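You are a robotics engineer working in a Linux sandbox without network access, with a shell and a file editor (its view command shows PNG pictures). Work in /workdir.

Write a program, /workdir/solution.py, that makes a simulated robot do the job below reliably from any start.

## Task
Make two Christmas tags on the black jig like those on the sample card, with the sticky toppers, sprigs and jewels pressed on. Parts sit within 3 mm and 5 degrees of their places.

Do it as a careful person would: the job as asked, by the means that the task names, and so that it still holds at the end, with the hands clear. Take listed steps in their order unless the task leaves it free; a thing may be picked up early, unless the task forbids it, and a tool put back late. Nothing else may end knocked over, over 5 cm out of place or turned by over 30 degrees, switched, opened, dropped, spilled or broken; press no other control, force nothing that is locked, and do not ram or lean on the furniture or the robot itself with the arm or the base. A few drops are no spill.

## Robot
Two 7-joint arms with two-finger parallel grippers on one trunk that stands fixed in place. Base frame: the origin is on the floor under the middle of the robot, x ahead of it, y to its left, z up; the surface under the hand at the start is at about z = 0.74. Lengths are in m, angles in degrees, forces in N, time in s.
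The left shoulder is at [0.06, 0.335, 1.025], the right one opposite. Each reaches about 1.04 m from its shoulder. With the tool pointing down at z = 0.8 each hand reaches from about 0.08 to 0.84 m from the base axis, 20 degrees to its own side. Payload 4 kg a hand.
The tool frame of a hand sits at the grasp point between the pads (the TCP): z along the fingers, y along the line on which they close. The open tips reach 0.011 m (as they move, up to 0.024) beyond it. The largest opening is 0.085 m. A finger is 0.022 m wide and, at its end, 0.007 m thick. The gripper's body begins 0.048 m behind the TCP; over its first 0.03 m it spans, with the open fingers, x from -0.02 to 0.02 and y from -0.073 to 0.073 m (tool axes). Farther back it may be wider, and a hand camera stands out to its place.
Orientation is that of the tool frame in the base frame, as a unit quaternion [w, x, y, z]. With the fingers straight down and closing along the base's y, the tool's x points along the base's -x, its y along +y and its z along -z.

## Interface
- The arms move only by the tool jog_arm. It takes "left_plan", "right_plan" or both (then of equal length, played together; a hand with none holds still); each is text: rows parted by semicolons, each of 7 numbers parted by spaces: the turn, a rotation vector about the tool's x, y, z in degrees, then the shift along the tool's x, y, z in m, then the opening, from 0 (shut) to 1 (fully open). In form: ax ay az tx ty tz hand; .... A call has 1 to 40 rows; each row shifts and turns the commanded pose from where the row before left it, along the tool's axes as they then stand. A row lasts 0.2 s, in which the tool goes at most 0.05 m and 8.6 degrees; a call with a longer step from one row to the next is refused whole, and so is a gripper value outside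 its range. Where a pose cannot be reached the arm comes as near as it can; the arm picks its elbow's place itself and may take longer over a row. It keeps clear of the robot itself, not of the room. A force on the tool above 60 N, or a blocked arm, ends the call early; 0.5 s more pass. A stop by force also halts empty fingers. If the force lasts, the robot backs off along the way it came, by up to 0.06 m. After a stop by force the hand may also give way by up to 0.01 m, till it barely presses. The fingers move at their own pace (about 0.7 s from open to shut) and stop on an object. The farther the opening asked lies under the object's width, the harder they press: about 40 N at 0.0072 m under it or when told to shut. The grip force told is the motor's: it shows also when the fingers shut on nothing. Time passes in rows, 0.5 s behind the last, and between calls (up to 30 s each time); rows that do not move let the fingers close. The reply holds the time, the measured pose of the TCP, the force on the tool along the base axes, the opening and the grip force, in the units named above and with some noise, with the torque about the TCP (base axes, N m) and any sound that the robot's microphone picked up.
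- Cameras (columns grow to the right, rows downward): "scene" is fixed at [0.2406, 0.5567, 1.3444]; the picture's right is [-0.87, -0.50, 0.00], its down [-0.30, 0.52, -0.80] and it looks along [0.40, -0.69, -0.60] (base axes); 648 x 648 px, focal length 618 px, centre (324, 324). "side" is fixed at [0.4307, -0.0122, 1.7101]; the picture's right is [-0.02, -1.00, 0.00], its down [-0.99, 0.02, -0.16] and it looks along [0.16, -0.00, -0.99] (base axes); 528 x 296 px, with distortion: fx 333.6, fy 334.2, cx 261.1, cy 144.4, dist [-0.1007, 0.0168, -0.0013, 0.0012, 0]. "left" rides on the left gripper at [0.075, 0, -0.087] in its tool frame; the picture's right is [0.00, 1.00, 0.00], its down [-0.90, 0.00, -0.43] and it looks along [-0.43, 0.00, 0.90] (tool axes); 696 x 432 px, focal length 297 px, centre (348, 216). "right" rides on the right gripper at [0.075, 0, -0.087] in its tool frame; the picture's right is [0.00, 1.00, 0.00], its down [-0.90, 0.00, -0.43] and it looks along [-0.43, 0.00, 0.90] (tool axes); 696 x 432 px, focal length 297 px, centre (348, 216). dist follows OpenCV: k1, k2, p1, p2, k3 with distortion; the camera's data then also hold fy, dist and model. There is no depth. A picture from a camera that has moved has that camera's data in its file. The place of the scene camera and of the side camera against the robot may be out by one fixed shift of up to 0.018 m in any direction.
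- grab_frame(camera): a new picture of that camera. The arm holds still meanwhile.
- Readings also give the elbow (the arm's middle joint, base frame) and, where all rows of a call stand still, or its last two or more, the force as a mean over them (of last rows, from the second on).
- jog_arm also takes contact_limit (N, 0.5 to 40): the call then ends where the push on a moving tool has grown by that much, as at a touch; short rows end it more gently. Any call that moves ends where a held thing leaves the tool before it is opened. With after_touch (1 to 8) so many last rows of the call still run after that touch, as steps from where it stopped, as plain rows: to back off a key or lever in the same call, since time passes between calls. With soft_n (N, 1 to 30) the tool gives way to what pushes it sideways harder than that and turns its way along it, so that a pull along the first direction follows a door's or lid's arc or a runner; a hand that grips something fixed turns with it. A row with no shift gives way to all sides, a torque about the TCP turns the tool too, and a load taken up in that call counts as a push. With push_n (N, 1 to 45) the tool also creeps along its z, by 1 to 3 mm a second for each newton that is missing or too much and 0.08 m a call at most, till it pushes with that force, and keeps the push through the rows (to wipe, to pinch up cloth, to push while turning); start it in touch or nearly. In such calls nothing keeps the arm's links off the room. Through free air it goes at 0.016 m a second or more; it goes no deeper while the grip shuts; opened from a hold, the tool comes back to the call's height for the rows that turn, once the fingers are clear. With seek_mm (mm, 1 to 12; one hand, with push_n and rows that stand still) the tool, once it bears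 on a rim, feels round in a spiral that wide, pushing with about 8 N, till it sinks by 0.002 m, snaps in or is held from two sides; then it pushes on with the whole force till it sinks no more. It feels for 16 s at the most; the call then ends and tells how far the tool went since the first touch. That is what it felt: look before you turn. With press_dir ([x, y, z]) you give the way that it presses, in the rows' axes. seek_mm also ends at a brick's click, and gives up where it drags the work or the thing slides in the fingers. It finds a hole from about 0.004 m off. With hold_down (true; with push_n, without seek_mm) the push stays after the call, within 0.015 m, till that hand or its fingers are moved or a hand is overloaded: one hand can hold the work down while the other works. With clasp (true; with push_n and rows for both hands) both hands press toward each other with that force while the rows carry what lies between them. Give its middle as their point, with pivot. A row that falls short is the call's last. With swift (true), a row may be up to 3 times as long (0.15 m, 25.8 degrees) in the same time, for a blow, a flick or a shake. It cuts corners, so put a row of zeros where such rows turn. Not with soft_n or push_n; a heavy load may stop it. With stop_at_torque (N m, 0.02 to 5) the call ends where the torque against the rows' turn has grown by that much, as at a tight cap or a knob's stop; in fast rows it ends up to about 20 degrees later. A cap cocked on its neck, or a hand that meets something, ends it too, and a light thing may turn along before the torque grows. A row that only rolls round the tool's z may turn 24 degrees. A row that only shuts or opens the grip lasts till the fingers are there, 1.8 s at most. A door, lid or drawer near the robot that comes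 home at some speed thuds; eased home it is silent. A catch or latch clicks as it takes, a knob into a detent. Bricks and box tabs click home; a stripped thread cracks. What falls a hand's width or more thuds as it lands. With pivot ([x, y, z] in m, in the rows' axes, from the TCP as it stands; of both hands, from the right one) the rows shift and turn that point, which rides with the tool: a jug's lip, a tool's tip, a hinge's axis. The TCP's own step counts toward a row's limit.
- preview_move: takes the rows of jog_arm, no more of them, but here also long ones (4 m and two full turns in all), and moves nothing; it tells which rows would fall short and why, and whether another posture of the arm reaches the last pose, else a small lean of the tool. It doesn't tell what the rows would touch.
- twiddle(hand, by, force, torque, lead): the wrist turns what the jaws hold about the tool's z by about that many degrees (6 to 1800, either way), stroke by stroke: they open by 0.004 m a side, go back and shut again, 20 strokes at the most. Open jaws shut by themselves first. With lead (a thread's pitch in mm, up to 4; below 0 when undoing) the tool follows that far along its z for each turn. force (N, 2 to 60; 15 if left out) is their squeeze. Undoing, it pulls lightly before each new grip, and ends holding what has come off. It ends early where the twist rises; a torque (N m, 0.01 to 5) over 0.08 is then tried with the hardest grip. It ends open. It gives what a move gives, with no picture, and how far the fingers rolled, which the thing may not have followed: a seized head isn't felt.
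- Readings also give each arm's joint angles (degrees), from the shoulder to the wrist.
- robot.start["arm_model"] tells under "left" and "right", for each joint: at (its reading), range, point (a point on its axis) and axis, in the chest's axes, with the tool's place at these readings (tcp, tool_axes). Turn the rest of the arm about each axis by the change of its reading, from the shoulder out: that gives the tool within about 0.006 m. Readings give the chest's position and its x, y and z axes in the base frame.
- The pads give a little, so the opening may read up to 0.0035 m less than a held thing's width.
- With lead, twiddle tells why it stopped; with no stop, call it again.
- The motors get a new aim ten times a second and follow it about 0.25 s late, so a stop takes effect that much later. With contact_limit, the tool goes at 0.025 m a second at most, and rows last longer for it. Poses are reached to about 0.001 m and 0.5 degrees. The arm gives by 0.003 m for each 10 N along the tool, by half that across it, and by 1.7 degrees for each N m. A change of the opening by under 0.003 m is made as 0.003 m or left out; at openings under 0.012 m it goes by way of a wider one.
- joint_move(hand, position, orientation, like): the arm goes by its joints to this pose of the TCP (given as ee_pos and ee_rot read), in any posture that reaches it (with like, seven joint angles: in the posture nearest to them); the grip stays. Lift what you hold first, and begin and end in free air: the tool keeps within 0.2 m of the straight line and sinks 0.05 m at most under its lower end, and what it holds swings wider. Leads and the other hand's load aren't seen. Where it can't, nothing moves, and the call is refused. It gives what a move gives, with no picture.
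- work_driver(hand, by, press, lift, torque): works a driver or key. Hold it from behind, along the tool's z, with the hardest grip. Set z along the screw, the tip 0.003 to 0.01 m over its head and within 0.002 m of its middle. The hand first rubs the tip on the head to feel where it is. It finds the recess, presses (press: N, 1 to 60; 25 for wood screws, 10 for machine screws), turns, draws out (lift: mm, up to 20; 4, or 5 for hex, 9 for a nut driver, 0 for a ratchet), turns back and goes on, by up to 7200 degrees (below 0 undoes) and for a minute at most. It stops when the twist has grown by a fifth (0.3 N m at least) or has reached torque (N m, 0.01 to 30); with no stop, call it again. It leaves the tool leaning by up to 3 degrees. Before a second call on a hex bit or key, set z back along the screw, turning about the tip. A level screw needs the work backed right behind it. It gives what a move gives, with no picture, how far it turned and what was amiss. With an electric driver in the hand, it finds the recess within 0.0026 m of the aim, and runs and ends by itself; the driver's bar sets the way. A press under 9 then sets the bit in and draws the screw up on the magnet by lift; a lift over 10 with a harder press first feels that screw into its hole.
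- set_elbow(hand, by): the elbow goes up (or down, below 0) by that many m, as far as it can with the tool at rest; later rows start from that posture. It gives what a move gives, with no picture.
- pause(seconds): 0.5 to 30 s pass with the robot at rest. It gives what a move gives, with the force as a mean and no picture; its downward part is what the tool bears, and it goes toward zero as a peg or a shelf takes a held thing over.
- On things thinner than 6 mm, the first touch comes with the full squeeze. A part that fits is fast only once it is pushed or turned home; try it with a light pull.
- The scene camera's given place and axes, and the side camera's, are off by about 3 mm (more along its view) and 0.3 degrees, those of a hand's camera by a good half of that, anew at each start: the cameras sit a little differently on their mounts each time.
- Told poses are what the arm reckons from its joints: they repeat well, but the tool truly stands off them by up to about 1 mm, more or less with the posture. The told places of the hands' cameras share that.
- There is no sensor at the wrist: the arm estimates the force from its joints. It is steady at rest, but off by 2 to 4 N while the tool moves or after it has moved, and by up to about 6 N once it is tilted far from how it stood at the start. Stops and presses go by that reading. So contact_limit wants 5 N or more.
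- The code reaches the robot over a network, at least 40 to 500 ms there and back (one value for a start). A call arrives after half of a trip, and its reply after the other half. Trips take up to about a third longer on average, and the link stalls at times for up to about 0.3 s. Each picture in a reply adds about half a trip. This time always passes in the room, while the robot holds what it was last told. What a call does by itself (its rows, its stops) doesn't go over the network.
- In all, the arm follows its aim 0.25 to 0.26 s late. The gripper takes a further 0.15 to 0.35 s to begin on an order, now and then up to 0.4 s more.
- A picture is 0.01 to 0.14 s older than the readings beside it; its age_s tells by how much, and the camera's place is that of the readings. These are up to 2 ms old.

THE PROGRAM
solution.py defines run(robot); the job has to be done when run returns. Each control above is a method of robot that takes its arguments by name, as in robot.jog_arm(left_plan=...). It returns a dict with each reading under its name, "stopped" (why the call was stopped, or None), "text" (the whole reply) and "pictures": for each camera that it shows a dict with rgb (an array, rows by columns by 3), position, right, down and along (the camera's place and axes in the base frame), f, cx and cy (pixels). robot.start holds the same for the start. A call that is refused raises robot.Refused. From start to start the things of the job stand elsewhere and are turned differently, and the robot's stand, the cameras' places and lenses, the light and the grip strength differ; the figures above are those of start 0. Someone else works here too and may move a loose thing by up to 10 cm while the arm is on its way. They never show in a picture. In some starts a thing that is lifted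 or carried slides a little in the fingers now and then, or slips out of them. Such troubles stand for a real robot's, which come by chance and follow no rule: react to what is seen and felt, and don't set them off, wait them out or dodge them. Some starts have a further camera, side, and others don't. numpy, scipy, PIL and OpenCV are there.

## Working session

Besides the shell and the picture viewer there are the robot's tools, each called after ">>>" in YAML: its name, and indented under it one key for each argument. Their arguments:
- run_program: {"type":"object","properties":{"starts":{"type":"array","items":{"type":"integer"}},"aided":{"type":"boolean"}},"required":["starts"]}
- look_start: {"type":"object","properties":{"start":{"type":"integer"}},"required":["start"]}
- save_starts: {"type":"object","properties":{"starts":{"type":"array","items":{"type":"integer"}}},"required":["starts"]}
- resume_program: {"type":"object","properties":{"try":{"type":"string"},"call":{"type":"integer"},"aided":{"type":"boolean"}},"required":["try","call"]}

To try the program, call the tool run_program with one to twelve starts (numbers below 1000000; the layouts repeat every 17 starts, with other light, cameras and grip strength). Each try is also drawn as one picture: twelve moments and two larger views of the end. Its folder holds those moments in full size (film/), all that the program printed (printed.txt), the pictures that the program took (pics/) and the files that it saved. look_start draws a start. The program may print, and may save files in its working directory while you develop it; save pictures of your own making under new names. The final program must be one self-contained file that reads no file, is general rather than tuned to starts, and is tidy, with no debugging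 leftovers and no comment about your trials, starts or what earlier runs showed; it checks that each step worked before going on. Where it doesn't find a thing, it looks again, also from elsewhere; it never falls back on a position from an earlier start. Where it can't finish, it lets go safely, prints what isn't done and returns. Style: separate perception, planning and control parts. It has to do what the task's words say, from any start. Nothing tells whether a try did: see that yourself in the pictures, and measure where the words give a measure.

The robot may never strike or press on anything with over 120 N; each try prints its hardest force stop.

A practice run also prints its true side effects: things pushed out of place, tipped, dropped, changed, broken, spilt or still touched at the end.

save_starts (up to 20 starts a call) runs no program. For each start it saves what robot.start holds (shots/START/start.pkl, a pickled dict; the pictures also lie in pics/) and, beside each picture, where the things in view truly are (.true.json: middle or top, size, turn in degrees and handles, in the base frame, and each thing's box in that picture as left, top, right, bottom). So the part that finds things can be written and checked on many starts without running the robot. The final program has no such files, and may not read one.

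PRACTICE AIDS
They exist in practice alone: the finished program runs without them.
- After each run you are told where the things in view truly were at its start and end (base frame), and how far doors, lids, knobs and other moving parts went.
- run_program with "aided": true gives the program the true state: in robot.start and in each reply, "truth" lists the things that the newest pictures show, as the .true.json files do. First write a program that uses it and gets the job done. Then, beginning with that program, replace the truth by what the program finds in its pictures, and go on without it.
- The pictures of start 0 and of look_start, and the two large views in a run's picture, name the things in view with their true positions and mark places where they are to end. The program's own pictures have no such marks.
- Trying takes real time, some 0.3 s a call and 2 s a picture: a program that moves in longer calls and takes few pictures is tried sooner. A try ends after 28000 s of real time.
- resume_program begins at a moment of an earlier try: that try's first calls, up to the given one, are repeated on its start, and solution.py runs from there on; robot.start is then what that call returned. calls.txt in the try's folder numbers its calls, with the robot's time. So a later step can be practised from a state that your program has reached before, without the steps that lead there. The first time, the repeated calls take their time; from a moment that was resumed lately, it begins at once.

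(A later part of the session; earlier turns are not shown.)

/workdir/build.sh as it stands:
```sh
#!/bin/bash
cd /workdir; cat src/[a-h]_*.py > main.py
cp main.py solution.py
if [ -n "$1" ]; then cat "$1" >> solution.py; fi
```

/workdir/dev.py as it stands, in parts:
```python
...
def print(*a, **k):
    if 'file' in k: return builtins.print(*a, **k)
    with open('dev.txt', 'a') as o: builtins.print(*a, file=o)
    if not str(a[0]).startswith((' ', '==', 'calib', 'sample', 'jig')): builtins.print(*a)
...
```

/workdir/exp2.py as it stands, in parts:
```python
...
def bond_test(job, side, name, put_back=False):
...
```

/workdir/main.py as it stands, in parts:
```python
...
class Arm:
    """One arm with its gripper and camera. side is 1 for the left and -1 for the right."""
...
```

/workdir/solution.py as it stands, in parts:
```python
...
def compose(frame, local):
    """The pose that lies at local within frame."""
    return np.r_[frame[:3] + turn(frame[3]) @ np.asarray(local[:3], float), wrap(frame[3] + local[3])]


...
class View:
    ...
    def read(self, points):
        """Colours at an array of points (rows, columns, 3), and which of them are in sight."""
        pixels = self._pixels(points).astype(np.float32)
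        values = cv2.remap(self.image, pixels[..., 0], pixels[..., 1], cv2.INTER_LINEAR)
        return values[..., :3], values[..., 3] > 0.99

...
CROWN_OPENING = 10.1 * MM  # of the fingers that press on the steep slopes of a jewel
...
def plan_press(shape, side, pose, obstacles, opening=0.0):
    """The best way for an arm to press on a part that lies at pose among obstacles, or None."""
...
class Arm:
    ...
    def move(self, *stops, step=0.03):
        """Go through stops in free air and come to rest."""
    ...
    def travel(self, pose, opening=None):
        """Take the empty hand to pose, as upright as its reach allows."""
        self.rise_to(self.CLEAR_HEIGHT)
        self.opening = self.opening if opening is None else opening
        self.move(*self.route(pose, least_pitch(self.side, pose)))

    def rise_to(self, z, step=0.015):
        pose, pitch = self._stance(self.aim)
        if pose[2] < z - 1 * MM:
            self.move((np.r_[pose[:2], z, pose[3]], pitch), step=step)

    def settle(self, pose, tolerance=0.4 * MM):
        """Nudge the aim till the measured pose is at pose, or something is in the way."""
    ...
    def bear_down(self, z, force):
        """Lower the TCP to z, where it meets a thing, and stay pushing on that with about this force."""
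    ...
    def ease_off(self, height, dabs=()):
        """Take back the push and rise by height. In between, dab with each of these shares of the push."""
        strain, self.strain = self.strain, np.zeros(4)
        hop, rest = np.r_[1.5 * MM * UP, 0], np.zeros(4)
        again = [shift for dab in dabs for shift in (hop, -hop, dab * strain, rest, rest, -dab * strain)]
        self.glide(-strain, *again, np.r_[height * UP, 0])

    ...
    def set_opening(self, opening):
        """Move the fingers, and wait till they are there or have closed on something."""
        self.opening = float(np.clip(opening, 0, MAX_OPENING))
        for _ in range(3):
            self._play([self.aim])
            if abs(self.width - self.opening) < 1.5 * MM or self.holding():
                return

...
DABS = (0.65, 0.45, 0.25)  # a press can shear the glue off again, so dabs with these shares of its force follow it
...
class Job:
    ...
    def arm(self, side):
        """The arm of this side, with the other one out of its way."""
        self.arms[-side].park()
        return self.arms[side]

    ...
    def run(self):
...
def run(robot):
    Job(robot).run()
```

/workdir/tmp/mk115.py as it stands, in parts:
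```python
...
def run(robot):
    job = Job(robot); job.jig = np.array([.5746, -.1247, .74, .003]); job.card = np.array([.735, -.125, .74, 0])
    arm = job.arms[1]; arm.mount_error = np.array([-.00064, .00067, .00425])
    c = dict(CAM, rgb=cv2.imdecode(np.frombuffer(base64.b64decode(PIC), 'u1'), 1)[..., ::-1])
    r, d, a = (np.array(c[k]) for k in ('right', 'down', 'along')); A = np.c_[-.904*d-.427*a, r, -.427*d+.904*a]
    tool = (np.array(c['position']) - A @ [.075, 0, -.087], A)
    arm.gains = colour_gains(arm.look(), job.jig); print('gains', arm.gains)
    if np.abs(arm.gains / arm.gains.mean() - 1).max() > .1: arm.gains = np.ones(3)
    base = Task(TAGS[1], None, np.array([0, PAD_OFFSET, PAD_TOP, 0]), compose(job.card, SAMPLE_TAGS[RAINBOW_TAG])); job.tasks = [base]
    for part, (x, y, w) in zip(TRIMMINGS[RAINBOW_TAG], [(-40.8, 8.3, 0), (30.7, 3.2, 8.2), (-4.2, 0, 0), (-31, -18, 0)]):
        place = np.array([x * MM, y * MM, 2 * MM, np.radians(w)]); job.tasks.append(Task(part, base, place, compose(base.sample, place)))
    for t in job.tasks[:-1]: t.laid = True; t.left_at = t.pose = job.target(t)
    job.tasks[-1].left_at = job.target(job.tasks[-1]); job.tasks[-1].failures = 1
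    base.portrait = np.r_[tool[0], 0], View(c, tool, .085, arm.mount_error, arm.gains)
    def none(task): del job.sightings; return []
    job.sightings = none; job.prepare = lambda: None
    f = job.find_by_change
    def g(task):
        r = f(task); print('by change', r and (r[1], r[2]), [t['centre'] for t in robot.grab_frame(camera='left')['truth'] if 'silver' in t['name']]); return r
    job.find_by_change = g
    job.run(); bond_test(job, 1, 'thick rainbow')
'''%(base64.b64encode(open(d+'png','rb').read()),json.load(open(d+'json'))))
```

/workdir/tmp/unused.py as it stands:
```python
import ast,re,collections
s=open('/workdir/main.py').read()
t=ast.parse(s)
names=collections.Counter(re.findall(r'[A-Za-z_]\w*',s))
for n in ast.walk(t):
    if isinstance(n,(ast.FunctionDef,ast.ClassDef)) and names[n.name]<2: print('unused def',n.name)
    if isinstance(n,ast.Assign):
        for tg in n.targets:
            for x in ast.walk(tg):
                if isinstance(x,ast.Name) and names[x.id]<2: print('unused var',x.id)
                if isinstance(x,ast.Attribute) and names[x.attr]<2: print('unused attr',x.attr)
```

```bash
cd /workdir && ./py - <<'E'
s=open('/workdir/exp3.py').read()
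s=s.replace("""if 'silver' in t['name']]); return r""","""if 'silver' in t['name']])
        if r and not getattr(job, 'once', 0):
            job.once = 1; p = np.array([.5588, -.0728, .7634, 0]); touch = plan_press(task.part.shape, 1, p, np.zeros((0, 2)), CROWN_OPENING); tcp = compose(p, touch.pose)
            arm.travel(tcp + [0, 0, .02, 0], 0); arm.set_opening(CROWN_OPENING); arm.move((tcp + [0, 0, .0045, 0], 0), step=.01); arm.settle(tcp + [0, 0, .0025, 0]); arm.bear_down(tcp[2], 5); arm.ease_off(.01, DABS); arm.rise_to(.85); r[1][:] = p
        return r""")
s=s.replace("job.run(); bond_test(job, 1, 'thick rainbow')","""job.next_task = lambda: None if job.tasks[-1].laid or job.tasks[-1].failures > 3 else job.tasks[-1]
    job.run()""")
open('/workdir/exp3.py','w').write(s)
E
./build.sh exp3.py; tail -16 solution.py | cut -c1-150
```

```text
    def none(task): del job.sightings; return []
    job.sightings = none; job.prepare = lambda: None
    f = job.find_by_change
    def g(task):
        r = f(task); print('by change', r and (r[1], r[2]), [t['centre'] for t in robot.grab_frame(camera='left')['truth'] if 'silver' in t['name']])
        if r and not getattr(job, 'once', 0):
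            job.once = 1; p = np.array([.5588, -.0728, .7634, 0]); touch = plan_press(task.part.shape, 1, p, np.zeros((0, 2)), CROWN_OPENING); tcp = c
            arm.travel(tcp + [0, 0, .02, 0], 0); arm.set_opening(CROWN_OPENING); arm.move((tcp + [0, 0, .0045, 0], 0), step=.01); arm.settle(tcp + [0,
        return r
    job.find_by_change = g
    job.next_task = lambda: None if job.tasks[-1].laid or job.tasks[-1].failures > 3 else job.tasks[-1]
    job.run()
_sf = share_followed
def share_followed(*a):
    r = _sf(*a); print('share', r); return r
TRIES = 3
```

>>> resume_program:
  try: "111_start106"
  call: 310
  aided: true

```text
start 106: the program ran to its end; ended at 611 s after 47 calls; force stops 0; side effects: none; picture: runs/115_start106/film.png
truly, at the start (base frame, m): thick rainbow tag middle [0.675, 0.081, 0.763], turned -93.0 degrees; white joy topper middle [0.523, 0.055, 0.765], turned -93.0 degrees; fir sprig middle [0.706, 0.008, 0.765], turned -93.0 degrees; berry sprig middle [0.652, 0.01, 0.765], turned -93.0 degrees; silver jewel middle [0.597, 0.012, 0.765], turned -93.0 degrees; thick burgundy tag middle [0.615, -0.358, 0.763], turned -101.0 degrees; gold joy topper middle [0.475, -0.296, 0.765], turned -101.0 degrees; gold jewel middle [0.664, -0.293, 0.765], turned -101.0 degrees; gold jewel middle [0.61, -0.282, 0.765], turned -101.0 degrees; gold jewel middle [0.556, -0.271, 0.765], turned -101.0 degrees; red album page middle [0.559, 0.23, 0.757], turned -90.0 degrees; rainbow trimmings board middle [0.608, 0.051, 0.751], turned -93.0 degrees; gold album cover middle [0.645, 0.23, 0.757], turned -90.0 degrees; page rest middle [0.645, 0.23, 0.748], turned -90.0 degrees; blue album page middle [0.731, 0.23, 0.757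], turned -90.0 degrees; burgundy trimmings board middle [0.558, -0.313, 0.751], turned -101.0 degrees
truly, at the end (base frame, m): thick rainbow tag middle [0.574, -0.082, 0.757], turned -89.0 degrees; white joy topper middle [0.571, -0.082, 0.761], turned -89.0 degrees; fir sprig middle [0.605, -0.078, 0.76], turned -81.0 degrees; berry sprig middle [0.533, -0.073, 0.76], turned -89.0 degrees; silver jewel middle [0.544, -0.102, 0.761], turned -94.0 degrees; thick burgundy tag middle [0.575, -0.167, 0.757], turned -90.0 degrees; gold joy topper middle [0.572, -0.167, 0.76], turned -90.0 degrees; gold jewel middle [0.606, -0.153, 0.761], turned -88.0 degrees; gold jewel middle [0.547, -0.184, 0.761], turned -90.0 degrees; gold jewel middle [0.534, -0.161, 0.761], turned -88.0 degrees; letter s block middle [0.545, -0.44, 0.752], turned -85.0 degrees; burgundy trimmings board middle [0.558, -0.313, 0.751], turned -102.0 degrees; letter r block middle [0.545, -0.505, 0.752], turned -88.0 degrees; red album page middle [0.559, 0.23, 0.757], turned -90.0 degrees; album back middle [0.605, 0.41, 0.751], turned -90.0 degrees; letter x block middle [0.625, -0.44, 0.752], turned -93.0 degrees
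gains [0.81372018 1.00414632 1.27299562]
by change (array([ 0.55851097, -0.0721283 ,  0.7634    ,  0.        ]), Transfer(grip=Grip(pose=array([ 0.        ,  0.        ,  0.0252974 , -0.78539816]), pitch=np.float64(0.0), width=np.float64(0.011844038584874672)), gap=np.float64(0.007), spin=np.float64(0.0), offset=array([-0.00049497, -0.00049497,  0.        ,  0.        ]))) [[0.559, -0.073, 0.766]]
share -0.125
Not done: both tags
```

```bash
cd /workdir && cat >> exp3.py <<'E'
_w = Arm.wiggle
def w(self, angle):
    print('wiggle', np.degrees(angle))
    if angle > .1: _w(self, angle)
Arm.wiggle = w
E
./build.sh exp3.py
```

```text
(no output)
```

>>> resume_program:
  try: "111_start106"
  call: 310
  aided: true

```text
start 106: the program ran to its end; ended at 610 s after 43 calls; force stops 0; side effects: none; picture: runs/116_start106/film.png
truly, at the start (base frame, m): thick rainbow tag middle [0.675, 0.081, 0.763], turned -93.0 degrees; white joy topper middle [0.523, 0.055, 0.765], turned -93.0 degrees; fir sprig middle [0.706, 0.008, 0.765], turned -93.0 degrees; berry sprig middle [0.652, 0.01, 0.765], turned -93.0 degrees; silver jewel middle [0.597, 0.012, 0.765], turned -93.0 degrees; thick burgundy tag middle [0.615, -0.358, 0.763], turned -101.0 degrees; gold joy topper middle [0.475, -0.296, 0.765], turned -101.0 degrees; gold jewel middle [0.664, -0.293, 0.765], turned -101.0 degrees; gold jewel middle [0.61, -0.282, 0.765], turned -101.0 degrees; gold jewel middle [0.556, -0.271, 0.765], turned -101.0 degrees; red album page middle [0.559, 0.23, 0.757], turned -90.0 degrees; rainbow trimmings board middle [0.608, 0.051, 0.751], turned -93.0 degrees; gold album cover middle [0.645, 0.23, 0.757], turned -90.0 degrees; page rest middle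 [0.645, 0.23, 0.748], turned -90.0 degrees; blue album page middle [0.731, 0.23, 0.757], turned -90.0 degrees; burgundy trimmings board middle [0.558, -0.313, 0.751], turned -101.0 degrees
truly, at the end (base frame, m): thick rainbow tag middle [0.574, -0.083, 0.757], turned -90.0 degrees; white joy topper middle [0.571, -0.083, 0.761], turned -90.0 degrees; fir sprig middle [0.605, -0.079, 0.76], turned -82.0 degrees; berry sprig middle [0.533, -0.073, 0.76], turned -90.0 degrees; silver jewel middle [0.542, -0.101, 0.761], turned -96.0 degrees; thick burgundy tag middle [0.575, -0.167, 0.757], turned -90.0 degrees; gold joy topper middle [0.572, -0.167, 0.76], turned -90.0 degrees; gold jewel middle [0.606, -0.153, 0.761], turned -88.0 degrees; gold jewel middle [0.547, -0.184, 0.761], turned -90.0 degrees; gold jewel middle [0.534, -0.161, 0.761], turned -88.0 degrees; letter s block middle [0.545, -0.44, 0.752], turned -85.0 degrees; burgundy trimmings board middle [0.558, -0.313, 0.751], turned -102.0 degrees; letter r block middle [0.545, -0.505, 0.752], turned -88.0 degrees; red album page middle [0.559, 0.23, 0.757], turned -90.0 degrees; album back middle [0.605, 0.41, 0.751], turned -90.0 degrees; letter x block middle [0.625, -0.44, 0.752], turned -93.0 degrees
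gains [0.81817212 0.99586791 1.27587052]
by change (array([ 0.56011394, -0.07509225,  0.7634    ,  0.        ]), Transfer(grip=Grip(pose=array([ 0.        ,  0.        ,  0.0252974 , -0.78539816]), pitch=np.float64(0.0), width=np.float64(0.011844038584874672)), gap=np.float64(0.007), spin=np.float64(0.0), offset=array([-0.00049497, -0.00049497,  0.        ,  0.        ]))) [[0.559, -0.073, 0.766]]
wiggle 5.0
share -0.125
Not done: both tags
```

```bash
cd /workdir && ./build.sh && awk 'length>120' src/*.py; ./py tmp/unused.py; grep -n "truth\|experiment\|open(" solution.py; cp solution.py tmp/solution_v16.py; rm -rf tmp/src_v16; cp -r src tmp/src_v16; ./py -c "import solution; print('ok')"; wc -l solution.py
```

```text
unused def __str__
ok
2222 solution.py
```

>>> run_program:
  starts: [116,117,118,119,120,121,122,123,124,125]

```text
start 116: the program ran to its end; ended at 884 s after 526 calls; force stops 0; side effects: none; picture: runs/117_start116/film.png
truly, at the start (base frame, m): thick rainbow tag middle [0.586, 0.147, 0.763], turned -86.0 degrees; white joy topper middle [0.438, 0.104, 0.765], turned -86.0 degrees; fir sprig middle [0.625, 0.077, 0.765], turned -86.0 degrees; berry sprig middle [0.571, 0.073, 0.765], turned -86.0 degrees; silver jewel middle [0.516, 0.069, 0.765], turned -86.0 degrees; thick burgundy tag middle [0.599, -0.316, 0.763], turned -102.0 degrees; gold joy topper middle [0.458, -0.254, 0.765], turned -102.0 degrees; gold jewel middle [0.648, -0.252, 0.765], turned -102.0 degrees; gold jewel middle [0.594, -0.241, 0.765], turned -102.0 degrees; gold jewel middle [0.54, -0.23, 0.765], turned -102.0 degrees; rainbow trimmings board middle [0.523, 0.11, 0.751], turned -86.0 degrees; red album page middle [0.509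, 0.28, 0.757], turned -90.0 degrees; gold album cover middle [0.595, 0.28, 0.757], turned -90.0 degrees; page rest middle [0.595, 0.28, 0.748], turned -90.0 degrees; blue album page middle [0.681, 0.28, 0.757], turned -90.0 degrees; burgundy trimmings board middle [0.542, -0.271, 0.751], turned -102.0 degrees
truly, at the end (base frame, m): thick rainbow tag middle [0.524, -0.031, 0.757], turned -90.0 degrees; white joy topper middle [0.521, -0.032, 0.76], turned -90.0 degrees; fir sprig middle [0.555, -0.028, 0.761], turned -82.0 degrees; berry sprig middle [0.482, -0.023, 0.76], turned -90.0 degrees; silver jewel middle [0.493, -0.05, 0.761], turned -90.0 degrees; thick burgundy tag middle [0.524, -0.118, 0.757], turned -89.0 degrees; gold joy topper middle [0.521, -0.118, 0.761], turned -89.0 degrees; gold jewel middle [0.495, -0.136, 0.761], turned -89.0 degrees; gold jewel middle [0.483, -0.114, 0.761], turned -89.0 degrees; gold jewel middle [0.555, -0.103, 0.761], turned -88.0 degrees; letter s block middle [0.495, -0.39, 0.752], turned -85.0 degrees; letter r block middle [0.495, -0.455, 0.752], turned -88.0 degrees; red album page middle [0.509, 0.28, 0.757], turned -90.0 degrees; letter x block middle [0.575, -0.39, 0.752], turned -93.0 degrees; burgundy trimmings board middle [0.541, -0.274, 0.751], turned -102.0 degrees; album back middle [0.555, 0.46, 0.751], turned -90.0 degrees
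silver jewel on the rainbow tag: it pushed the fingers apart
gold jewel on the burgundy tag: it pushed the fingers apart
gold topper on the burgundy tag: it clung to the fingers
Both tags are made.

start 117: the program ran to its end; ended at 1377 s after 681 calls; force stops 0; side effects: none; picture: runs/117_start117/film.png
truly, at the start (base frame, m): thick rainbow tag middle [0.632, 0.287, 0.763], turned -96.0 degrees; white joy topper middle [0.48, 0.27, 0.765], turned -96.0 degrees; fir sprig middle [0.659, 0.212, 0.765], turned -96.0 degrees; berry sprig middle [0.605, 0.217, 0.765], turned -96.0 degrees; silver jewel middle [0.55, 0.222, 0.765], turned -96.0 degrees; thick burgundy tag middle [0.765, -0.155, 0.763], turned -84.0 degrees; gold joy topper middle [0.612, -0.137, 0.765], turned -84.0 degrees; gold jewel middle [0.792, -0.079, 0.765], turned -84.0 degrees; gold jewel middle [0.738, -0.085, 0.765], turned -84.0 degrees; gold jewel middle [0.683, -0.09, 0.765], turned -84.0 degrees; red album page middle [0.609, 0.43, 0.757], turned -90.0 degrees; rainbow trimmings board middle [0.564, 0.261, 0.751], turned -96.0 degrees; gold album cover middle [0.695, 0.43, 0.757], turned -90.0 degrees; page rest middle [0.695, 0.43, 0.748], turned -90.0 degrees; type holder middle [0.655, -0.43, 0.748], turned -90.0 degrees; blue album page middle [0.781, 0.43, 0.757], turned -90.0 degrees
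truly, at the end (base frame, m): thick rainbow tag middle [0.624, 0.119, 0.757], turned -90.0 degrees; white joy topper middle [0.62, 0.119, 0.76], turned -90.0 degrees; fir sprig middle [0.655, 0.122, 0.76], turned -82.0 degrees; berry sprig middle [0.583, 0.128, 0.761], turned -90.0 degrees; silver jewel middle [0.593, 0.1, 0.761], turned -90.0 degrees; thick burgundy tag middle [0.624, 0.032, 0.757], turned -90.0 degrees; gold joy topper middle [0.621, 0.031, 0.76], turned -90.0 degrees; gold jewel middle [0.655, 0.047, 0.761], turned -22.0 degrees; gold jewel middle [0.596, 0.013, 0.761], turned -84.0 degrees; gold jewel middle [0.584, 0.039, 0.761], turned -89.0 degrees; red album page middle [0.609, 0.43, 0.757], turned -90.0 degrees; letter r block middle [0.595, -0.305, 0.752], turned -88.0 degrees; rainbow trimmings board middle [0.565, 0.261, 0.751], turned -96.0 degrees; letter s block middle [0.595, -0.24, 0.752], turned -85.0 degrees; type holder middle [0.655, -0.43, 0.748], turned -90.0 degrees; red wedge middle [0.675, -0.305, 0.75], turned -90.0 degrees
gold jewel on the burgundy tag: the fingers did not close on it
gold jewel on the burgundy tag: it had to be set straight first
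gold jewel on the burgundy tag: the fingers did not close on it
gold jewel on the burgundy tag: it had to be set straight first
berry sprig on the rainbow tag: it clung to the fingers
Both tags are made.

start 118: the program ran to its end; ended at 770 s after 437 calls; force stops 0; side effects: none; picture: runs/117_start118/film.png
truly, at the start (base frame, m): thick rainbow tag middle [0.714, 0.159, 0.763], turned -89.0 degrees; white joy topper middle [0.565, 0.124, 0.765], turned -89.0 degrees; fir sprig middle [0.75, 0.088, 0.765], turned -89.0 degrees; berry sprig middle [0.695, 0.086, 0.765], turned -89.0 degrees; silver jewel middle [0.64, 0.085, 0.765], turned -89.0 degrees; thick burgundy tag middle [0.721, -0.297, 0.763], turned -87.0 degrees; gold joy topper middle [0.569, -0.274, 0.765], turned -87.0 degrees; gold jewel middle [0.751, -0.223, 0.765], turned -87.0 degrees; gold jewel middle [0.697, -0.226, 0.765], turned -87.0 degrees; gold jewel middle [0.642, -0.229, 0.765], turned -87.0 degrees; red album page middle [0.609, 0.28, 0.757], turned -90.0 degrees; rainbow trimmings board middle [0.65, 0.125, 0.751], turned -89.0 degrees; gold album cover middle [0.695, 0.28, 0.757], turned -90.0 degrees; page rest middle [0.695, 0.28, 0.748], turned -90.0 degrees; blue album page middle [0.781, 0.28, 0.757], turned -90.0 degrees; album back middle [0.655, 0.46, 0.751], turned -90.0 degrees
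truly, at the end (base frame, m): thick rainbow tag middle [0.625, -0.031, 0.757], turned -90.0 degrees; white joy topper middle [0.621, -0.031, 0.761], turned -90.0 degrees; fir sprig middle [0.655, -0.028, 0.76], turned -83.0 degrees; berry sprig middle [0.584, -0.022, 0.76], turned -90.0 degrees; silver jewel middle [0.594, -0.05, 0.761], turned -90.0 degrees; thick burgundy tag middle [0.624, -0.118, 0.757], turned -90.0 degrees; gold joy topper middle [0.621, -0.118, 0.761], turned -90.0 degrees; gold jewel middle [0.584, -0.113, 0.761], turned -88.0 degrees; gold jewel middle [0.656, -0.104, 0.761], turned -89.0 degrees; gold jewel middle [0.596, -0.136, 0.761], turned -89.0 degrees; letter s block middle [0.595, -0.39, 0.752], turned -85.0 degrees; letter r block middle [0.595, -0.455, 0.752], turned -88.0 degrees; red album page middle [0.609, 0.28, 0.757], turned -90.0 degrees; letter x block middle [0.675, -0.39, 0.752], turned -93.0 degrees; album back middle [0.655, 0.46, 0.751], turned -90.0 degrees; burgundy trimmings board middle [0.654, -0.269, 0.751], turned -87.0 degrees
Both tags are made.

start 119: the program ran to its end; ended at 780 s after 448 calls; force stops 0; side effects: none; picture: runs/117_start119/film.png
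truly, at the start (base frame, m): thick rainbow tag middle [0.722, 0.191, 0.763], turned -91.0 degrees; white joy topper middle [0.571, 0.161, 0.765], turned -91.0 degrees; fir sprig middle [0.755, 0.119, 0.765], turned -91.0 degrees; berry sprig middle [0.7, 0.119, 0.765], turned -91.0 degrees; silver jewel middle [0.645, 0.12, 0.765], turned -91.0 degrees; thick burgundy tag middle [0.695, -0.262, 0.763], turned -98.0 degrees; gold joy topper middle [0.552, -0.208, 0.765], turned -98.0 degrees; gold jewel middle [0.74, -0.194, 0.765], turned -98.0 degrees; gold jewel middle [0.686, -0.187, 0.765], turned -98.0 degrees; gold jewel middle [0.631, -0.179, 0.765], turned -98.0 degrees; red album page middle [0.559, 0.33, 0.757], turned -90.0 degrees; rainbow trimmings board middle [0.656, 0.159, 0.751], turned -91.0 degrees; letter s block middle [0.545, -0.34, 0.752], turned -85.0 degrees; burgundy trimmings board middle [0.636, -0.22, 0.751], turned -98.0 degrees; gold album cover middle [0.645, 0.33, 0.757], turned -90.0 degrees; page rest middle [0.645, 0.33, 0.748], turned -90.0 degrees
truly, at the end (base frame, m): thick rainbow tag middle [0.574, 0.019, 0.757], turned -90.0 degrees; white joy topper middle [0.571, 0.019, 0.761], turned -90.0 degrees; fir sprig middle [0.605, 0.022, 0.761], turned -82.0 degrees; berry sprig middle [0.533, 0.028, 0.76], turned -90.0 degrees; silver jewel middle [0.544, -0.001, 0.761], turned -89.0 degrees; thick burgundy tag middle [0.574, -0.069, 0.757], turned -90.0 degrees; gold joy topper middle [0.571, -0.068, 0.761], turned -89.0 degrees; gold jewel middle [0.545, -0.086, 0.761], turned -89.0 degrees; gold jewel middle [0.606, -0.055, 0.761], turned -88.0 degrees; gold jewel middle [0.532, -0.063, 0.761], turned -90.0 degrees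; letter r block middle [0.545, -0.405, 0.752], turned -88.0 degrees; letter s block middle [0.545, -0.34, 0.752], turned -85.0 degrees; red album page middle [0.559, 0.33, 0.757], turned -90.0 degrees; red wedge middle [0.625, -0.405, 0.75], turned -90.0 degrees; letter x block middle [0.625, -0.34, 0.752], turned -93.0 degrees; gold album cover middle [0.645, 0.33, 0.757], turned -90.0 degrees
Both tags are made.

start 120: the program ran to its end; ended at 1088 s after 594 calls; force stops 0; side effects: none; picture: runs/117_start120/film.png
truly, at the start (base frame, m): thick rainbow tag middle [0.689, 0.243, 0.763], turned -90.0 degrees; white joy topper middle [0.539, 0.209, 0.765], turned -90.0 degrees; fir sprig middle [0.724, 0.171, 0.765], turned -90.0 degrees; berry sprig middle [0.669, 0.17, 0.765], turned -90.0 degrees; silver jewel middle [0.614, 0.169, 0.765], turned -90.0 degrees; thick burgundy tag middle [0.719, -0.195, 0.763], turned -81.0 degrees; gold joy topper middle [0.566, -0.187, 0.765], turned -81.0 degrees; gold jewel middle [0.741, -0.118, 0.765], turned -81.0 degrees; gold jewel middle [0.687, -0.127, 0.765], turned -81.0 degrees; gold jewel middle [0.633, -0.136, 0.765], turned -81.0 degrees; rainbow trimmings board middle [0.624, 0.209, 0.751], turned -90.0 degrees; red album page middle [0.609, 0.38, 0.757], turned -90.0 degrees; burgundy trimmings board middle [0.649, -0.174, 0.751], turned -81.0 degrees; letter s block middle [0.595, -0.29, 0.752], turned -85.0 degrees; letter x block middle [0.675, -0.29, 0.752], turned -93.0 degrees; gold album cover middle [0.695, 0.38, 0.757], turned -90.0 degrees
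truly, at the end (base frame, m): thick rainbow tag middle [0.624, 0.069, 0.757], turned -90.0 degrees; white joy topper middle [0.62, 0.069, 0.761], turned -90.0 degrees; fir sprig middle [0.656, 0.072, 0.76], turned -82.0 degrees; berry sprig middle [0.584, 0.078, 0.76], turned -91.0 degrees; silver jewel middle [0.594, 0.05, 0.761], turned -90.0 degrees; thick burgundy tag middle [0.624, -0.019, 0.757], turned -90.0 degrees; gold joy topper middle [0.622, -0.018, 0.76], turned -90.0 degrees; gold jewel middle [0.659, -0.005, 0.761], turned -107.0 degrees; gold jewel middle [0.596, -0.036, 0.761], turned -89.0 degrees; gold jewel middle [0.585, -0.013, 0.761], turned -89.0 degrees; letter r block middle [0.595, -0.355, 0.752], turned -88.0 degrees; red album page middle [0.609, 0.38, 0.757], turned -90.0 degrees; letter s block middle [0.595, -0.29, 0.752], turned -85.0 degrees; red wedge middle [0.675, -0.355, 0.75], turned -90.0 degrees; type holder middle [0.655, -0.48, 0.748], turned -90.0 degrees; gold album cover middle [0.695, 0.38, 0.757], turned -90.0 degrees
gold jewel on the burgundy tag: it slipped from the fingers
silver jewel on the rainbow tag: it pushed the fingers apart
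gold jewel on the burgundy tag: it pushed the fingers apart
gold jewel on the burgundy tag: it clung to the fingers
gold jewel on the burgundy tag: it clung to the fingers
gold jewel on the burgundy tag: it clung to the fingers
Both tags are made.

start 121: the program ran to its end; ended at 828 s after 451 calls; force stops 0; side effects: none; picture: runs/117_start121/film.png
truly, at the start (base frame, m): thick rainbow tag middle [0.664, 0.131, 0.763], turned -98.0 degrees; white joy topper middle [0.51, 0.121, 0.765], turned -98.0 degrees; fir sprig middle [0.688, 0.055, 0.765], turned -98.0 degrees; berry sprig middle [0.633, 0.062, 0.765], turned -98.0 degrees; silver jewel middle [0.579, 0.07, 0.765], turned -98.0 degrees; thick burgundy tag middle [0.717, -0.294, 0.763], turned -89.0 degrees; gold joy topper middle [0.567, -0.263, 0.765], turned -89.0 degrees; gold jewel middle [0.751, -0.221, 0.765], turned -89.0 degrees; gold jewel middle [0.696, -0.221, 0.765], turned -89.0 degrees; gold jewel middle [0.641, -0.222, 0.765], turned -89.0 degrees; letter s block middle [0.545, -0.39, 0.752], turned -85.0 degrees; letter x block middle [0.625, -0.39, 0.752], turned -93.0 degrees; letter r block middle [0.545, -0.455, 0.752], turned -88.0 degrees; red wedge middle [0.625, -0.455, 0.75], turned -90.0 degrees; burgundy trimmings board middle [0.652, -0.262, 0.751], turned -89.0 degrees; letter e block middle [0.705, -0.39, 0.752], turned -95.0 degrees
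truly, at the end (base frame, m): thick rainbow tag middle [0.574, -0.031, 0.757], turned -90.0 degrees; white joy topper middle [0.57, -0.031, 0.76], turned -90.0 degrees; fir sprig middle [0.605, -0.028, 0.76], turned -82.0 degrees; berry sprig middle [0.533, -0.023, 0.76], turned -91.0 degrees; silver jewel middle [0.543, -0.05, 0.761], turned -90.0 degrees; thick burgundy tag middle [0.574, -0.118, 0.757], turned -90.0 degrees; gold joy topper middle [0.57, -0.118, 0.76], turned -89.0 degrees; gold jewel middle [0.605, -0.104, 0.761], turned -89.0 degrees; gold jewel middle [0.546, -0.135, 0.761], turned -89.0 degrees; gold jewel middle [0.533, -0.113, 0.761], turned -89.0 degrees; letter s block middle [0.545, -0.39, 0.752], turned -85.0 degrees; letter r block middle [0.545, -0.455, 0.752], turned -88.0 degrees; red album page middle [0.559, 0.28, 0.757], turned -90.0 degrees; letter x block middle [0.625, -0.39, 0.752], turned -93.0 degrees; album back middle [0.605, 0.46, 0.751], turned -90.0 degrees; red wedge middle [0.625, -0.455, 0.75], turned -90.0 degrees
Both tags are made.

start 122: the program ran to its end; ended at 784 s after 497 calls; force stops 0; side effects: none; picture: runs/117_start122/film.png
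truly, at the start (base frame, m): thick rainbow tag middle [0.726, 0.254, 0.763], turned -86.0 degrees; white joy topper middle [0.579, 0.211, 0.765], turned -86.0 degrees; fir sprig middle [0.766, 0.184, 0.765], turned -86.0 degrees; berry sprig middle [0.711, 0.18, 0.765], turned -86.0 degrees; silver jewel middle [0.656, 0.176, 0.765], turned -86.0 degrees; thick burgundy tag middle [0.793, -0.192, 0.763], turned -85.0 degrees; gold joy topper middle [0.641, -0.172, 0.765], turned -85.0 degrees; gold jewel middle [0.821, -0.116, 0.765], turned -85.0 degrees; gold jewel middle [0.767, -0.121, 0.765], turned -85.0 degrees; gold jewel middle [0.712, -0.126, 0.765], turned -85.0 degrees; letter s block middle [0.595, -0.29, 0.752], turned -85.0 degrees; letter r block middle [0.595, -0.355, 0.752], turned -88.0 degrees; letter x block middle [0.675, -0.29, 0.752], turned -93.0 degrees; burgundy trimmings board middle [0.725, -0.165, 0.751], turned -85.0 degrees; rainbow trimmings board middle [0.664, 0.216, 0.751], turned -86.0 degrees; red album page middle [0.609, 0.38, 0.757], turned -90.0 degrees
truly, at the end (base frame, m): thick rainbow tag middle [0.624, 0.069, 0.757], turned -90.0 degrees; white joy topper middle [0.62, 0.069, 0.761], turned -90.0 degrees; fir sprig middle [0.656, 0.072, 0.761], turned -81.0 degrees; berry sprig middle [0.584, 0.078, 0.761], turned -91.0 degrees; silver jewel middle [0.593, 0.049, 0.761], turned -89.0 degrees; thick burgundy tag middle [0.625, -0.019, 0.757], turned -90.0 degrees; gold joy topper middle [0.621, -0.018, 0.761], turned -90.0 degrees; gold jewel middle [0.584, -0.013, 0.761], turned -94.0 degrees; gold jewel middle [0.657, -0.003, 0.761], turned -89.0 degrees; gold jewel middle [0.597, -0.036, 0.761], turned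 -89.0 degrees; letter r block middle [0.595, -0.355, 0.752], turned -88.0 degrees; red album page middle [0.609, 0.38, 0.757], turned -90.0 degrees; letter s block middle [0.595, -0.29, 0.752], turned -85.0 degrees; red wedge middle [0.675, -0.355, 0.75], turned -90.0 degrees; type holder middle [0.655, -0.48, 0.748], turned -90.0 degrees; gold album cover middle [0.695, 0.38, 0.757], turned -90.0 degrees
white topper on the rainbow tag: it clung to the fingers
Both tags are made.

start 123: the program ran to its end; ended at 721 s after 457 calls; force stops 0; side effects: none; picture: runs/117_start123/film.png
truly, at the start (base frame, m): thick rainbow tag middle [0.675, 0.081, 0.763], turned -93.0 degrees; white joy topper middle [0.523, 0.055, 0.765], turned -93.0 degrees; fir sprig middle [0.706, 0.008, 0.765], turned -93.0 degrees; berry sprig middle [0.652, 0.009, 0.765], turned -93.0 degrees; silver jewel middle [0.597, 0.012, 0.765], turned -93.0 degrees; thick burgundy tag middle [0.615, -0.358, 0.763], turned -101.0 degrees; gold joy topper middle [0.475, -0.296, 0.765], turned -101.0 degrees; gold jewel middle [0.664, -0.293, 0.765], turned -101.0 degrees; gold jewel middle [0.61, -0.283, 0.765], turned -101.0 degrees; gold jewel middle [0.556, -0.272, 0.765], turned -101.0 degrees; burgundy trimmings board middle [0.558, -0.313, 0.751], turned -101.0 degrees; letter s block middle [0.545, -0.44, 0.752], turned -85.0 degrees; letter x block middle [0.625, -0.44, 0.752], turned -93.0 degrees; letter r block middle [0.545, -0.505, 0.752], turned -88.0 degrees; red wedge middle [0.625, -0.505, 0.75], turned -90.0 degrees; letter e block middle [0.705, -0.44, 0.752], turned -95.0 degrees
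truly, at the end (base frame, m): thick rainbow tag middle [0.574, -0.081, 0.757], turned -90.0 degrees; white joy topper middle [0.57, -0.081, 0.761], turned -90.0 degrees; fir sprig middle [0.605, -0.079, 0.761], turned -83.0 degrees; berry sprig middle [0.534, -0.073, 0.76], turned -90.0 degrees; silver jewel middle [0.543, -0.1, 0.761], turned -90.0 degrees; thick burgundy tag middle [0.574, -0.169, 0.757], turned -90.0 degrees; gold joy topper middle [0.57, -0.169, 0.761], turned -90.0 degrees; gold jewel middle [0.606, -0.153, 0.761], turned -88.0 degrees; gold jewel middle [0.546, -0.187, 0.761], turned -89.0 degrees; gold jewel middle [0.533, -0.163, 0.761], turned -89.0 degrees; letter s block middle [0.545, -0.44, 0.752], turned -85.0 degrees; burgundy trimmings board middle [0.559, -0.313, 0.751], turned -101.0 degrees; letter r block middle [0.545, -0.505, 0.752], turned -88.0 degrees; red album page middle [0.559, 0.23, 0.757], turned -90.0 degrees; album back middle [0.605, 0.41, 0.751], turned -90.0 degrees; letter x block middle [0.625, -0.44, 0.752], turned -93.0 degrees
Both tags are made.

start 124: the program ran to its end; ended at 944 s after 469 calls; force stops 0; side effects: none; picture: runs/117_start124/film.png
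truly, at the start (base frame, m): thick rainbow tag middle [0.59, 0.241, 0.763], turned -84.0 degrees; white joy topper middle [0.444, 0.192, 0.765], turned -84.0 degrees; fir sprig middle [0.632, 0.173, 0.765], turned -84.0 degrees; berry sprig middle [0.578, 0.166, 0.765], turned -84.0 degrees; silver jewel middle [0.523, 0.16, 0.765], turned -84.0 degrees; thick burgundy tag middle [0.613, -0.202, 0.763], turned -85.0 degrees; gold joy topper middle [0.461, -0.182, 0.765], turned -85.0 degrees; gold jewel middle [0.641, -0.126, 0.765], turned -85.0 degrees; gold jewel middle [0.586, -0.131, 0.765], turned -85.0 degrees; gold jewel middle [0.532, -0.136, 0.765], turned -85.0 degrees; rainbow trimmings board middle [0.529, 0.201, 0.751], turned -84.0 degrees; red album page middle [0.509, 0.38, 0.757], turned -90.0 degrees; burgundy trimmings board middle [0.545, -0.175, 0.751], turned -85.0 degrees; gold album cover middle [0.595, 0.38, 0.757], turned -90.0 degrees; page rest middle [0.595, 0.38, 0.748], turned -90.0 degrees; letter s block middle [0.495, -0.29, 0.752], turned -85.0 degrees
truly, at the end (base frame, m): thick rainbow tag middle [0.524, 0.068, 0.757], turned -90.0 degrees; white joy topper middle [0.52, 0.068, 0.76], turned -90.0 degrees; fir sprig middle [0.556, 0.071, 0.76], turned -82.0 degrees; berry sprig middle [0.484, 0.078, 0.76], turned -90.0 degrees; silver jewel middle [0.493, 0.05, 0.761], turned -90.0 degrees; thick burgundy tag middle [0.524, -0.018, 0.757], turned -90.0 degrees; gold joy topper middle [0.521, -0.018, 0.761], turned -90.0 degrees; gold jewel middle [0.495, -0.035, 0.761], turned -89.0 degrees; gold jewel middle [0.555, -0.003, 0.761], turned -87.0 degrees; gold jewel middle [0.483, -0.012, 0.761], turned -88.0 degrees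; red album page middle [0.509, 0.38, 0.757], turned -90.0 degrees; letter r block middle [0.495, -0.355, 0.752], turned -88.0 degrees; letter s block middle [0.495, -0.29, 0.752], turned -85.0 degrees; red wedge middle [0.575, -0.355, 0.75], turned -90.0 degrees; gold album cover middle [0.595, 0.38, 0.757], turned -90.0 degrees; type holder middle [0.555, -0.48, 0.748], turned -90.0 degrees
silver jewel on the rainbow tag: it pushed the fingers apart
silver jewel on the rainbow tag: it clung to the fingers
gold jewel on the burgundy tag: it pushed the fingers apart
Both tags are made.

start 125: the program ran to its end; ended at 1239 s after 607 calls; force stops 0; side effects: none; picture: runs/117_start125/film.png
truly, at the start (base frame, m): thick rainbow tag middle [0.741, 0.202, 0.763], turned -93.0 degrees; white joy topper middle [0.59, 0.176, 0.765], turned -93.0 degrees; fir sprig middle [0.773, 0.129, 0.765], turned -93.0 degrees; berry sprig middle [0.718, 0.131, 0.765], turned -93.0 degrees; silver jewel middle [0.663, 0.133, 0.765], turned -93.0 degrees; thick burgundy tag middle [0.739, -0.259, 0.763], turned -88.0 degrees; gold joy topper middle [0.588, -0.233, 0.765], turned -88.0 degrees; gold jewel middle [0.771, -0.185, 0.765], turned -88.0 degrees; gold jewel middle [0.716, -0.187, 0.765], turned -88.0 degrees; gold jewel middle [0.661, -0.19, 0.765], turned -88.0 degrees; red album page middle [0.559, 0.33, 0.757], turned -90.0 degrees; gold album cover middle [0.645, 0.33, 0.757], turned -90.0 degrees; page rest middle [0.645, 0.33, 0.748], turned -90.0 degrees; rainbow trimmings board middle [0.675, 0.172, 0.751], turned -93.0 degrees; blue album page middle [0.731, 0.33, 0.757], turned -90.0 degrees; letter r block middle [0.545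, -0.405, 0.752], turned -88.0 degrees
truly, at the end (base frame, m): thick rainbow tag middle [0.574, 0.019, 0.757], turned -90.0 degrees; white joy topper middle [0.571, 0.019, 0.76], turned -90.0 degrees; fir sprig middle [0.605, 0.022, 0.76], turned -82.0 degrees; berry sprig middle [0.533, 0.028, 0.76], turned -91.0 degrees; silver jewel middle [0.543, 0.0, 0.761], turned -90.0 degrees; thick burgundy tag middle [0.574, -0.068, 0.757], turned -90.0 degrees; gold joy topper middle [0.57, -0.069, 0.761], turned -90.0 degrees; gold jewel middle [0.605, -0.053, 0.761], turned -88.0 degrees; gold jewel middle [0.533, -0.063, 0.761], turned -89.0 degrees; gold jewel middle [0.546, -0.086, 0.761], turned -89.0 degrees; letter r block middle [0.545, -0.405, 0.752], turned -88.0 degrees; letter s block middle [0.545, -0.34, 0.752], turned -85.0 degrees; red album page middle [0.559, 0.33, 0.757], turned -90.0 degrees; red wedge middle [0.625, -0.405, 0.75], turned -90.0 degrees; letter x block middle [0.625, -0.34, 0.752], turned -93.0 degrees; gold album cover middle [0.645, 0.33, 0.757], turned -90.0 degrees
burgundy tag: it slipped from the fingers
burgundy tag: room had to be made round it first
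burgundy tag: it had to be set straight first
fir sprig on the rainbow tag: it clung to the fingers
gold jewel on the burgundy tag: it pushed the fingers apart
Both tags are made.
```

```bash
cd /workdir && cat tmp/chk92.py | cut -c1-260; cat bond.py | cut -c1-260; ./py tmp/endmont.py 117; for d in runs/117_*; do echo $d $(tail -1 $d/calls.txt); done
```

```text
import numpy as np
D={
66:"625 119 -90;621 119 -90;656 122 -82;584 128 -90;594 100 16;624 31 -90;620 32 -90;583 37 -93;594 13 -53;656 45 -91",
67:"624 -31 -90;620 -32 -89;656 -28 -82;584 -22 -92;593 -50 55;624 -117 -90;621 -117 -89;596 -135 -89;584 -111 -89;655 -103 -88",
68:"574 19 -90;570 19 -90;605 21 -82;533 27 -90;542 0 18;574 -69 -90;571 -69 -90;546 -86 -89;605 -54 -88;533 -62 -88",
69:"624 68 -91;621 67 -90;655 71 -83;583 78 -91;592 49 19;624 -18 -89;620 -18 -89;597 -36 12;583 -13 -89;656 -2 -88",
70:"574 -31 -91;572 -32 -90;605 -29 -82;534 -22 -90;542 -50 18;574 -118 -90;571 -118 -90;607 -104 -98;546 -136 -89;533 -113 -89",
72:"574 -81 -90;570 -81 -90;605 -78 -82;533 -73 -90;543 -101 -124;575 -168 -89;572 -168 -89;533 -162 -89;546 -186 -89;606 -152 -88",
73:"524 69 -90;520 68 -90;555 72 -82;484 78 -90;493 50 54;524 -19 -90;521 -19 -90;496 -36 -89;483 -12 -89;556 -4 -89",
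78:"574 119 -90;570 119 -90;606 121 -81;533 128 -90;542 100 19;574 32 -89;570 32 -89;605 47 -88;546 14 -88;533 38 -88",
79:"524 19 -90;522 20 -90;555 22 -82;483 27 -89;493 0 53;524 -68 -89;521 -68 -90;483 -62 -89;495 -85 -88;555 -53 -88",
81:"674 -31 -90;671 -32 -90;705 -28 -83;633 -22 -89;643 -50 19;674 -119 -90;670 -119 -91;705 -105 -89;646 -135 -89;633 -113 -89"}
R=[(-4.2,0,0),(30.7,3.2,8.2),(-40.8,8.3,0),(-30.8,-18,0)]
G=[(31.2,14.1),(-29,-17.2),(-40.9,6.1)]
def rel(t,p):
    a=np.radians(t[2]+90);d=p[:2]-t[:2]
    return np.array([np.cos(a)*d[0]+np.sin(a)*d[1],-np.sin(a)*d[0]+np.cos(a)*d[1],p[2]-t[2]])
for s,v in D.items():
    P=np.array([[float(x) for x in r.split()] for r in v.split(';')])
    e=[rel(P[0],P[1+i])-R[i] for i in range(4)]+[rel(P[5],P[6])-(-4.2,.3,0)]
    for j in (7,8,9):
        r=rel(P[5],P[j]); e.append(min((r-(*g,0) for g in G),key=lambda q:np.hypot(*q[:2])))
    e=np.array(e); jew=[3,5,6,7]; e[jew,2]=(e[jew,2]+18)%36-18
    print(s,'mm',np.hypot(e[:,0],e[:,1]).round(1),'deg',e[:,2].round(0))


# ======== glue test after a finished try (not part of the final program) ========
def run(robot):
    job = Job(robot)
    SAMPLE = {'gold joy': [(-4.2, .3, -1.2)], 'gold jewel': [(31.2, 14.1, 0), (-29, -17.2, 0), (-40.9, 6.1, 0)], 'white joy': [(-4.2, 0, 0)], 'berry': [(-40.8, 8.3, 0)], 'fir sprig': [(30.7, 3.2, 8.2)], 'silver jewel': [(-30.8, -18, 0)]}
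    tp = lambda t: np.r_[t['centre'], np.radians(t['yaw'] + 90)]
    for side, name in ((1, 'thick rainbow'), (-1, 'thick burgundy')):
        arm = job.arm(side)
        def state():
            ts = robot.grab_frame(camera=arm.name)['truth']
            tag = [t for t in ts if name in t['name']][0]
            return tag, [t for t in ts if any(k in t['name'] for k in SAMPLE) and np.linalg.norm(np.array(t['centre']) - tag['centre']) < .05]
        arm.travel(np.array([.56, 0, .95, 0]), .066)
        pose = tp(state()[0])
        tcp = np.r_[pose[:2], .756 - .005 + tip_reach(.058), pose[3]]
        arm.travel(tcp + [0, 0, .04, 0], .066); tag, before = state()
        out = []
        for t in before:
            r = relative(tp(tag), tp(t)); key = [k for k in SAMPLE if k in t['name']][0]
            w = min(SAMPLE[key], key=lambda w: apart(w, r * 1e3))
            out.append('%s %.1f/%.0f%s' % (key[:8], apart(w, r * 1e3), np.degrees(r[3]) - w[2], ' TILT%d' % t['tilt'] if t['tilt'] > 1 else ''))
        print('FINAL', tag['name'], 'z', tag['foot_top_z'], ', '.join(out))
        arm.feel_down(tcp[2], step=.003); arm.settle(tcp, .0007); arm.grasp(.058)
        local = lambda t: (np.array(t['centre']) - arm.tool[0]) @ arm.tool[1]
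        was = [local(t) - local(tag) for t in before]
        try:
            arm.move((tcp + [0, 0, .02, 0], 0), step=.004)
            arm.move((np.array([.55, side * .2, .95, 0]), 0), step=.02)
            arm.move((np.array([.62, side * .2, .95, 0]), np.radians(80)), step=.02)
            arm.reading = robot.pause(seconds=1); tag, after = state()
            key = lambda v: np.array([v[1], np.hypot(v[0], v[2])])
            print('BONDS tilt', tag['tilt'], 'moved on the tag, mm:', ', '.join('%s %.1f' % (k['name'][:8], 1e3 * min([np.linalg.norm(key(local(t) - local(tag)) - key(w)) for t in after if t['name'] == k['name']] + [.099])) for k, w in zip(before, was)))
            if side > 0:
                arm.move((np.array([.55, side * .2, .95, 0]), 0), step=.02)
                arm.move((np.array([.40, side * .15, .80, 0]), 0), step=.02); arm.feel_down(.75, step=.002); arm.release()
                arm.park()
        except Trouble as e: print('BONDS test broke off:', e); arm.release(); arm.park()
runs/117_start116 526 883.5 s jog_arm
runs/117_start117 681 1376.9 s jog_arm
runs/117_start118 437 770.2 s jog_arm
runs/117_start119 448 780.1 s jog_arm
runs/117_start120 594 1087.5 s jog_arm
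runs/117_start121 451 827.4 s jog_arm
runs/117_start122 497 784.4 s jog_arm
runs/117_start123 457 721.1 s jog_arm
runs/117_start124 469 944.2 s jog_arm
runs/117_start125 607 1238.7 s jog_arm
```

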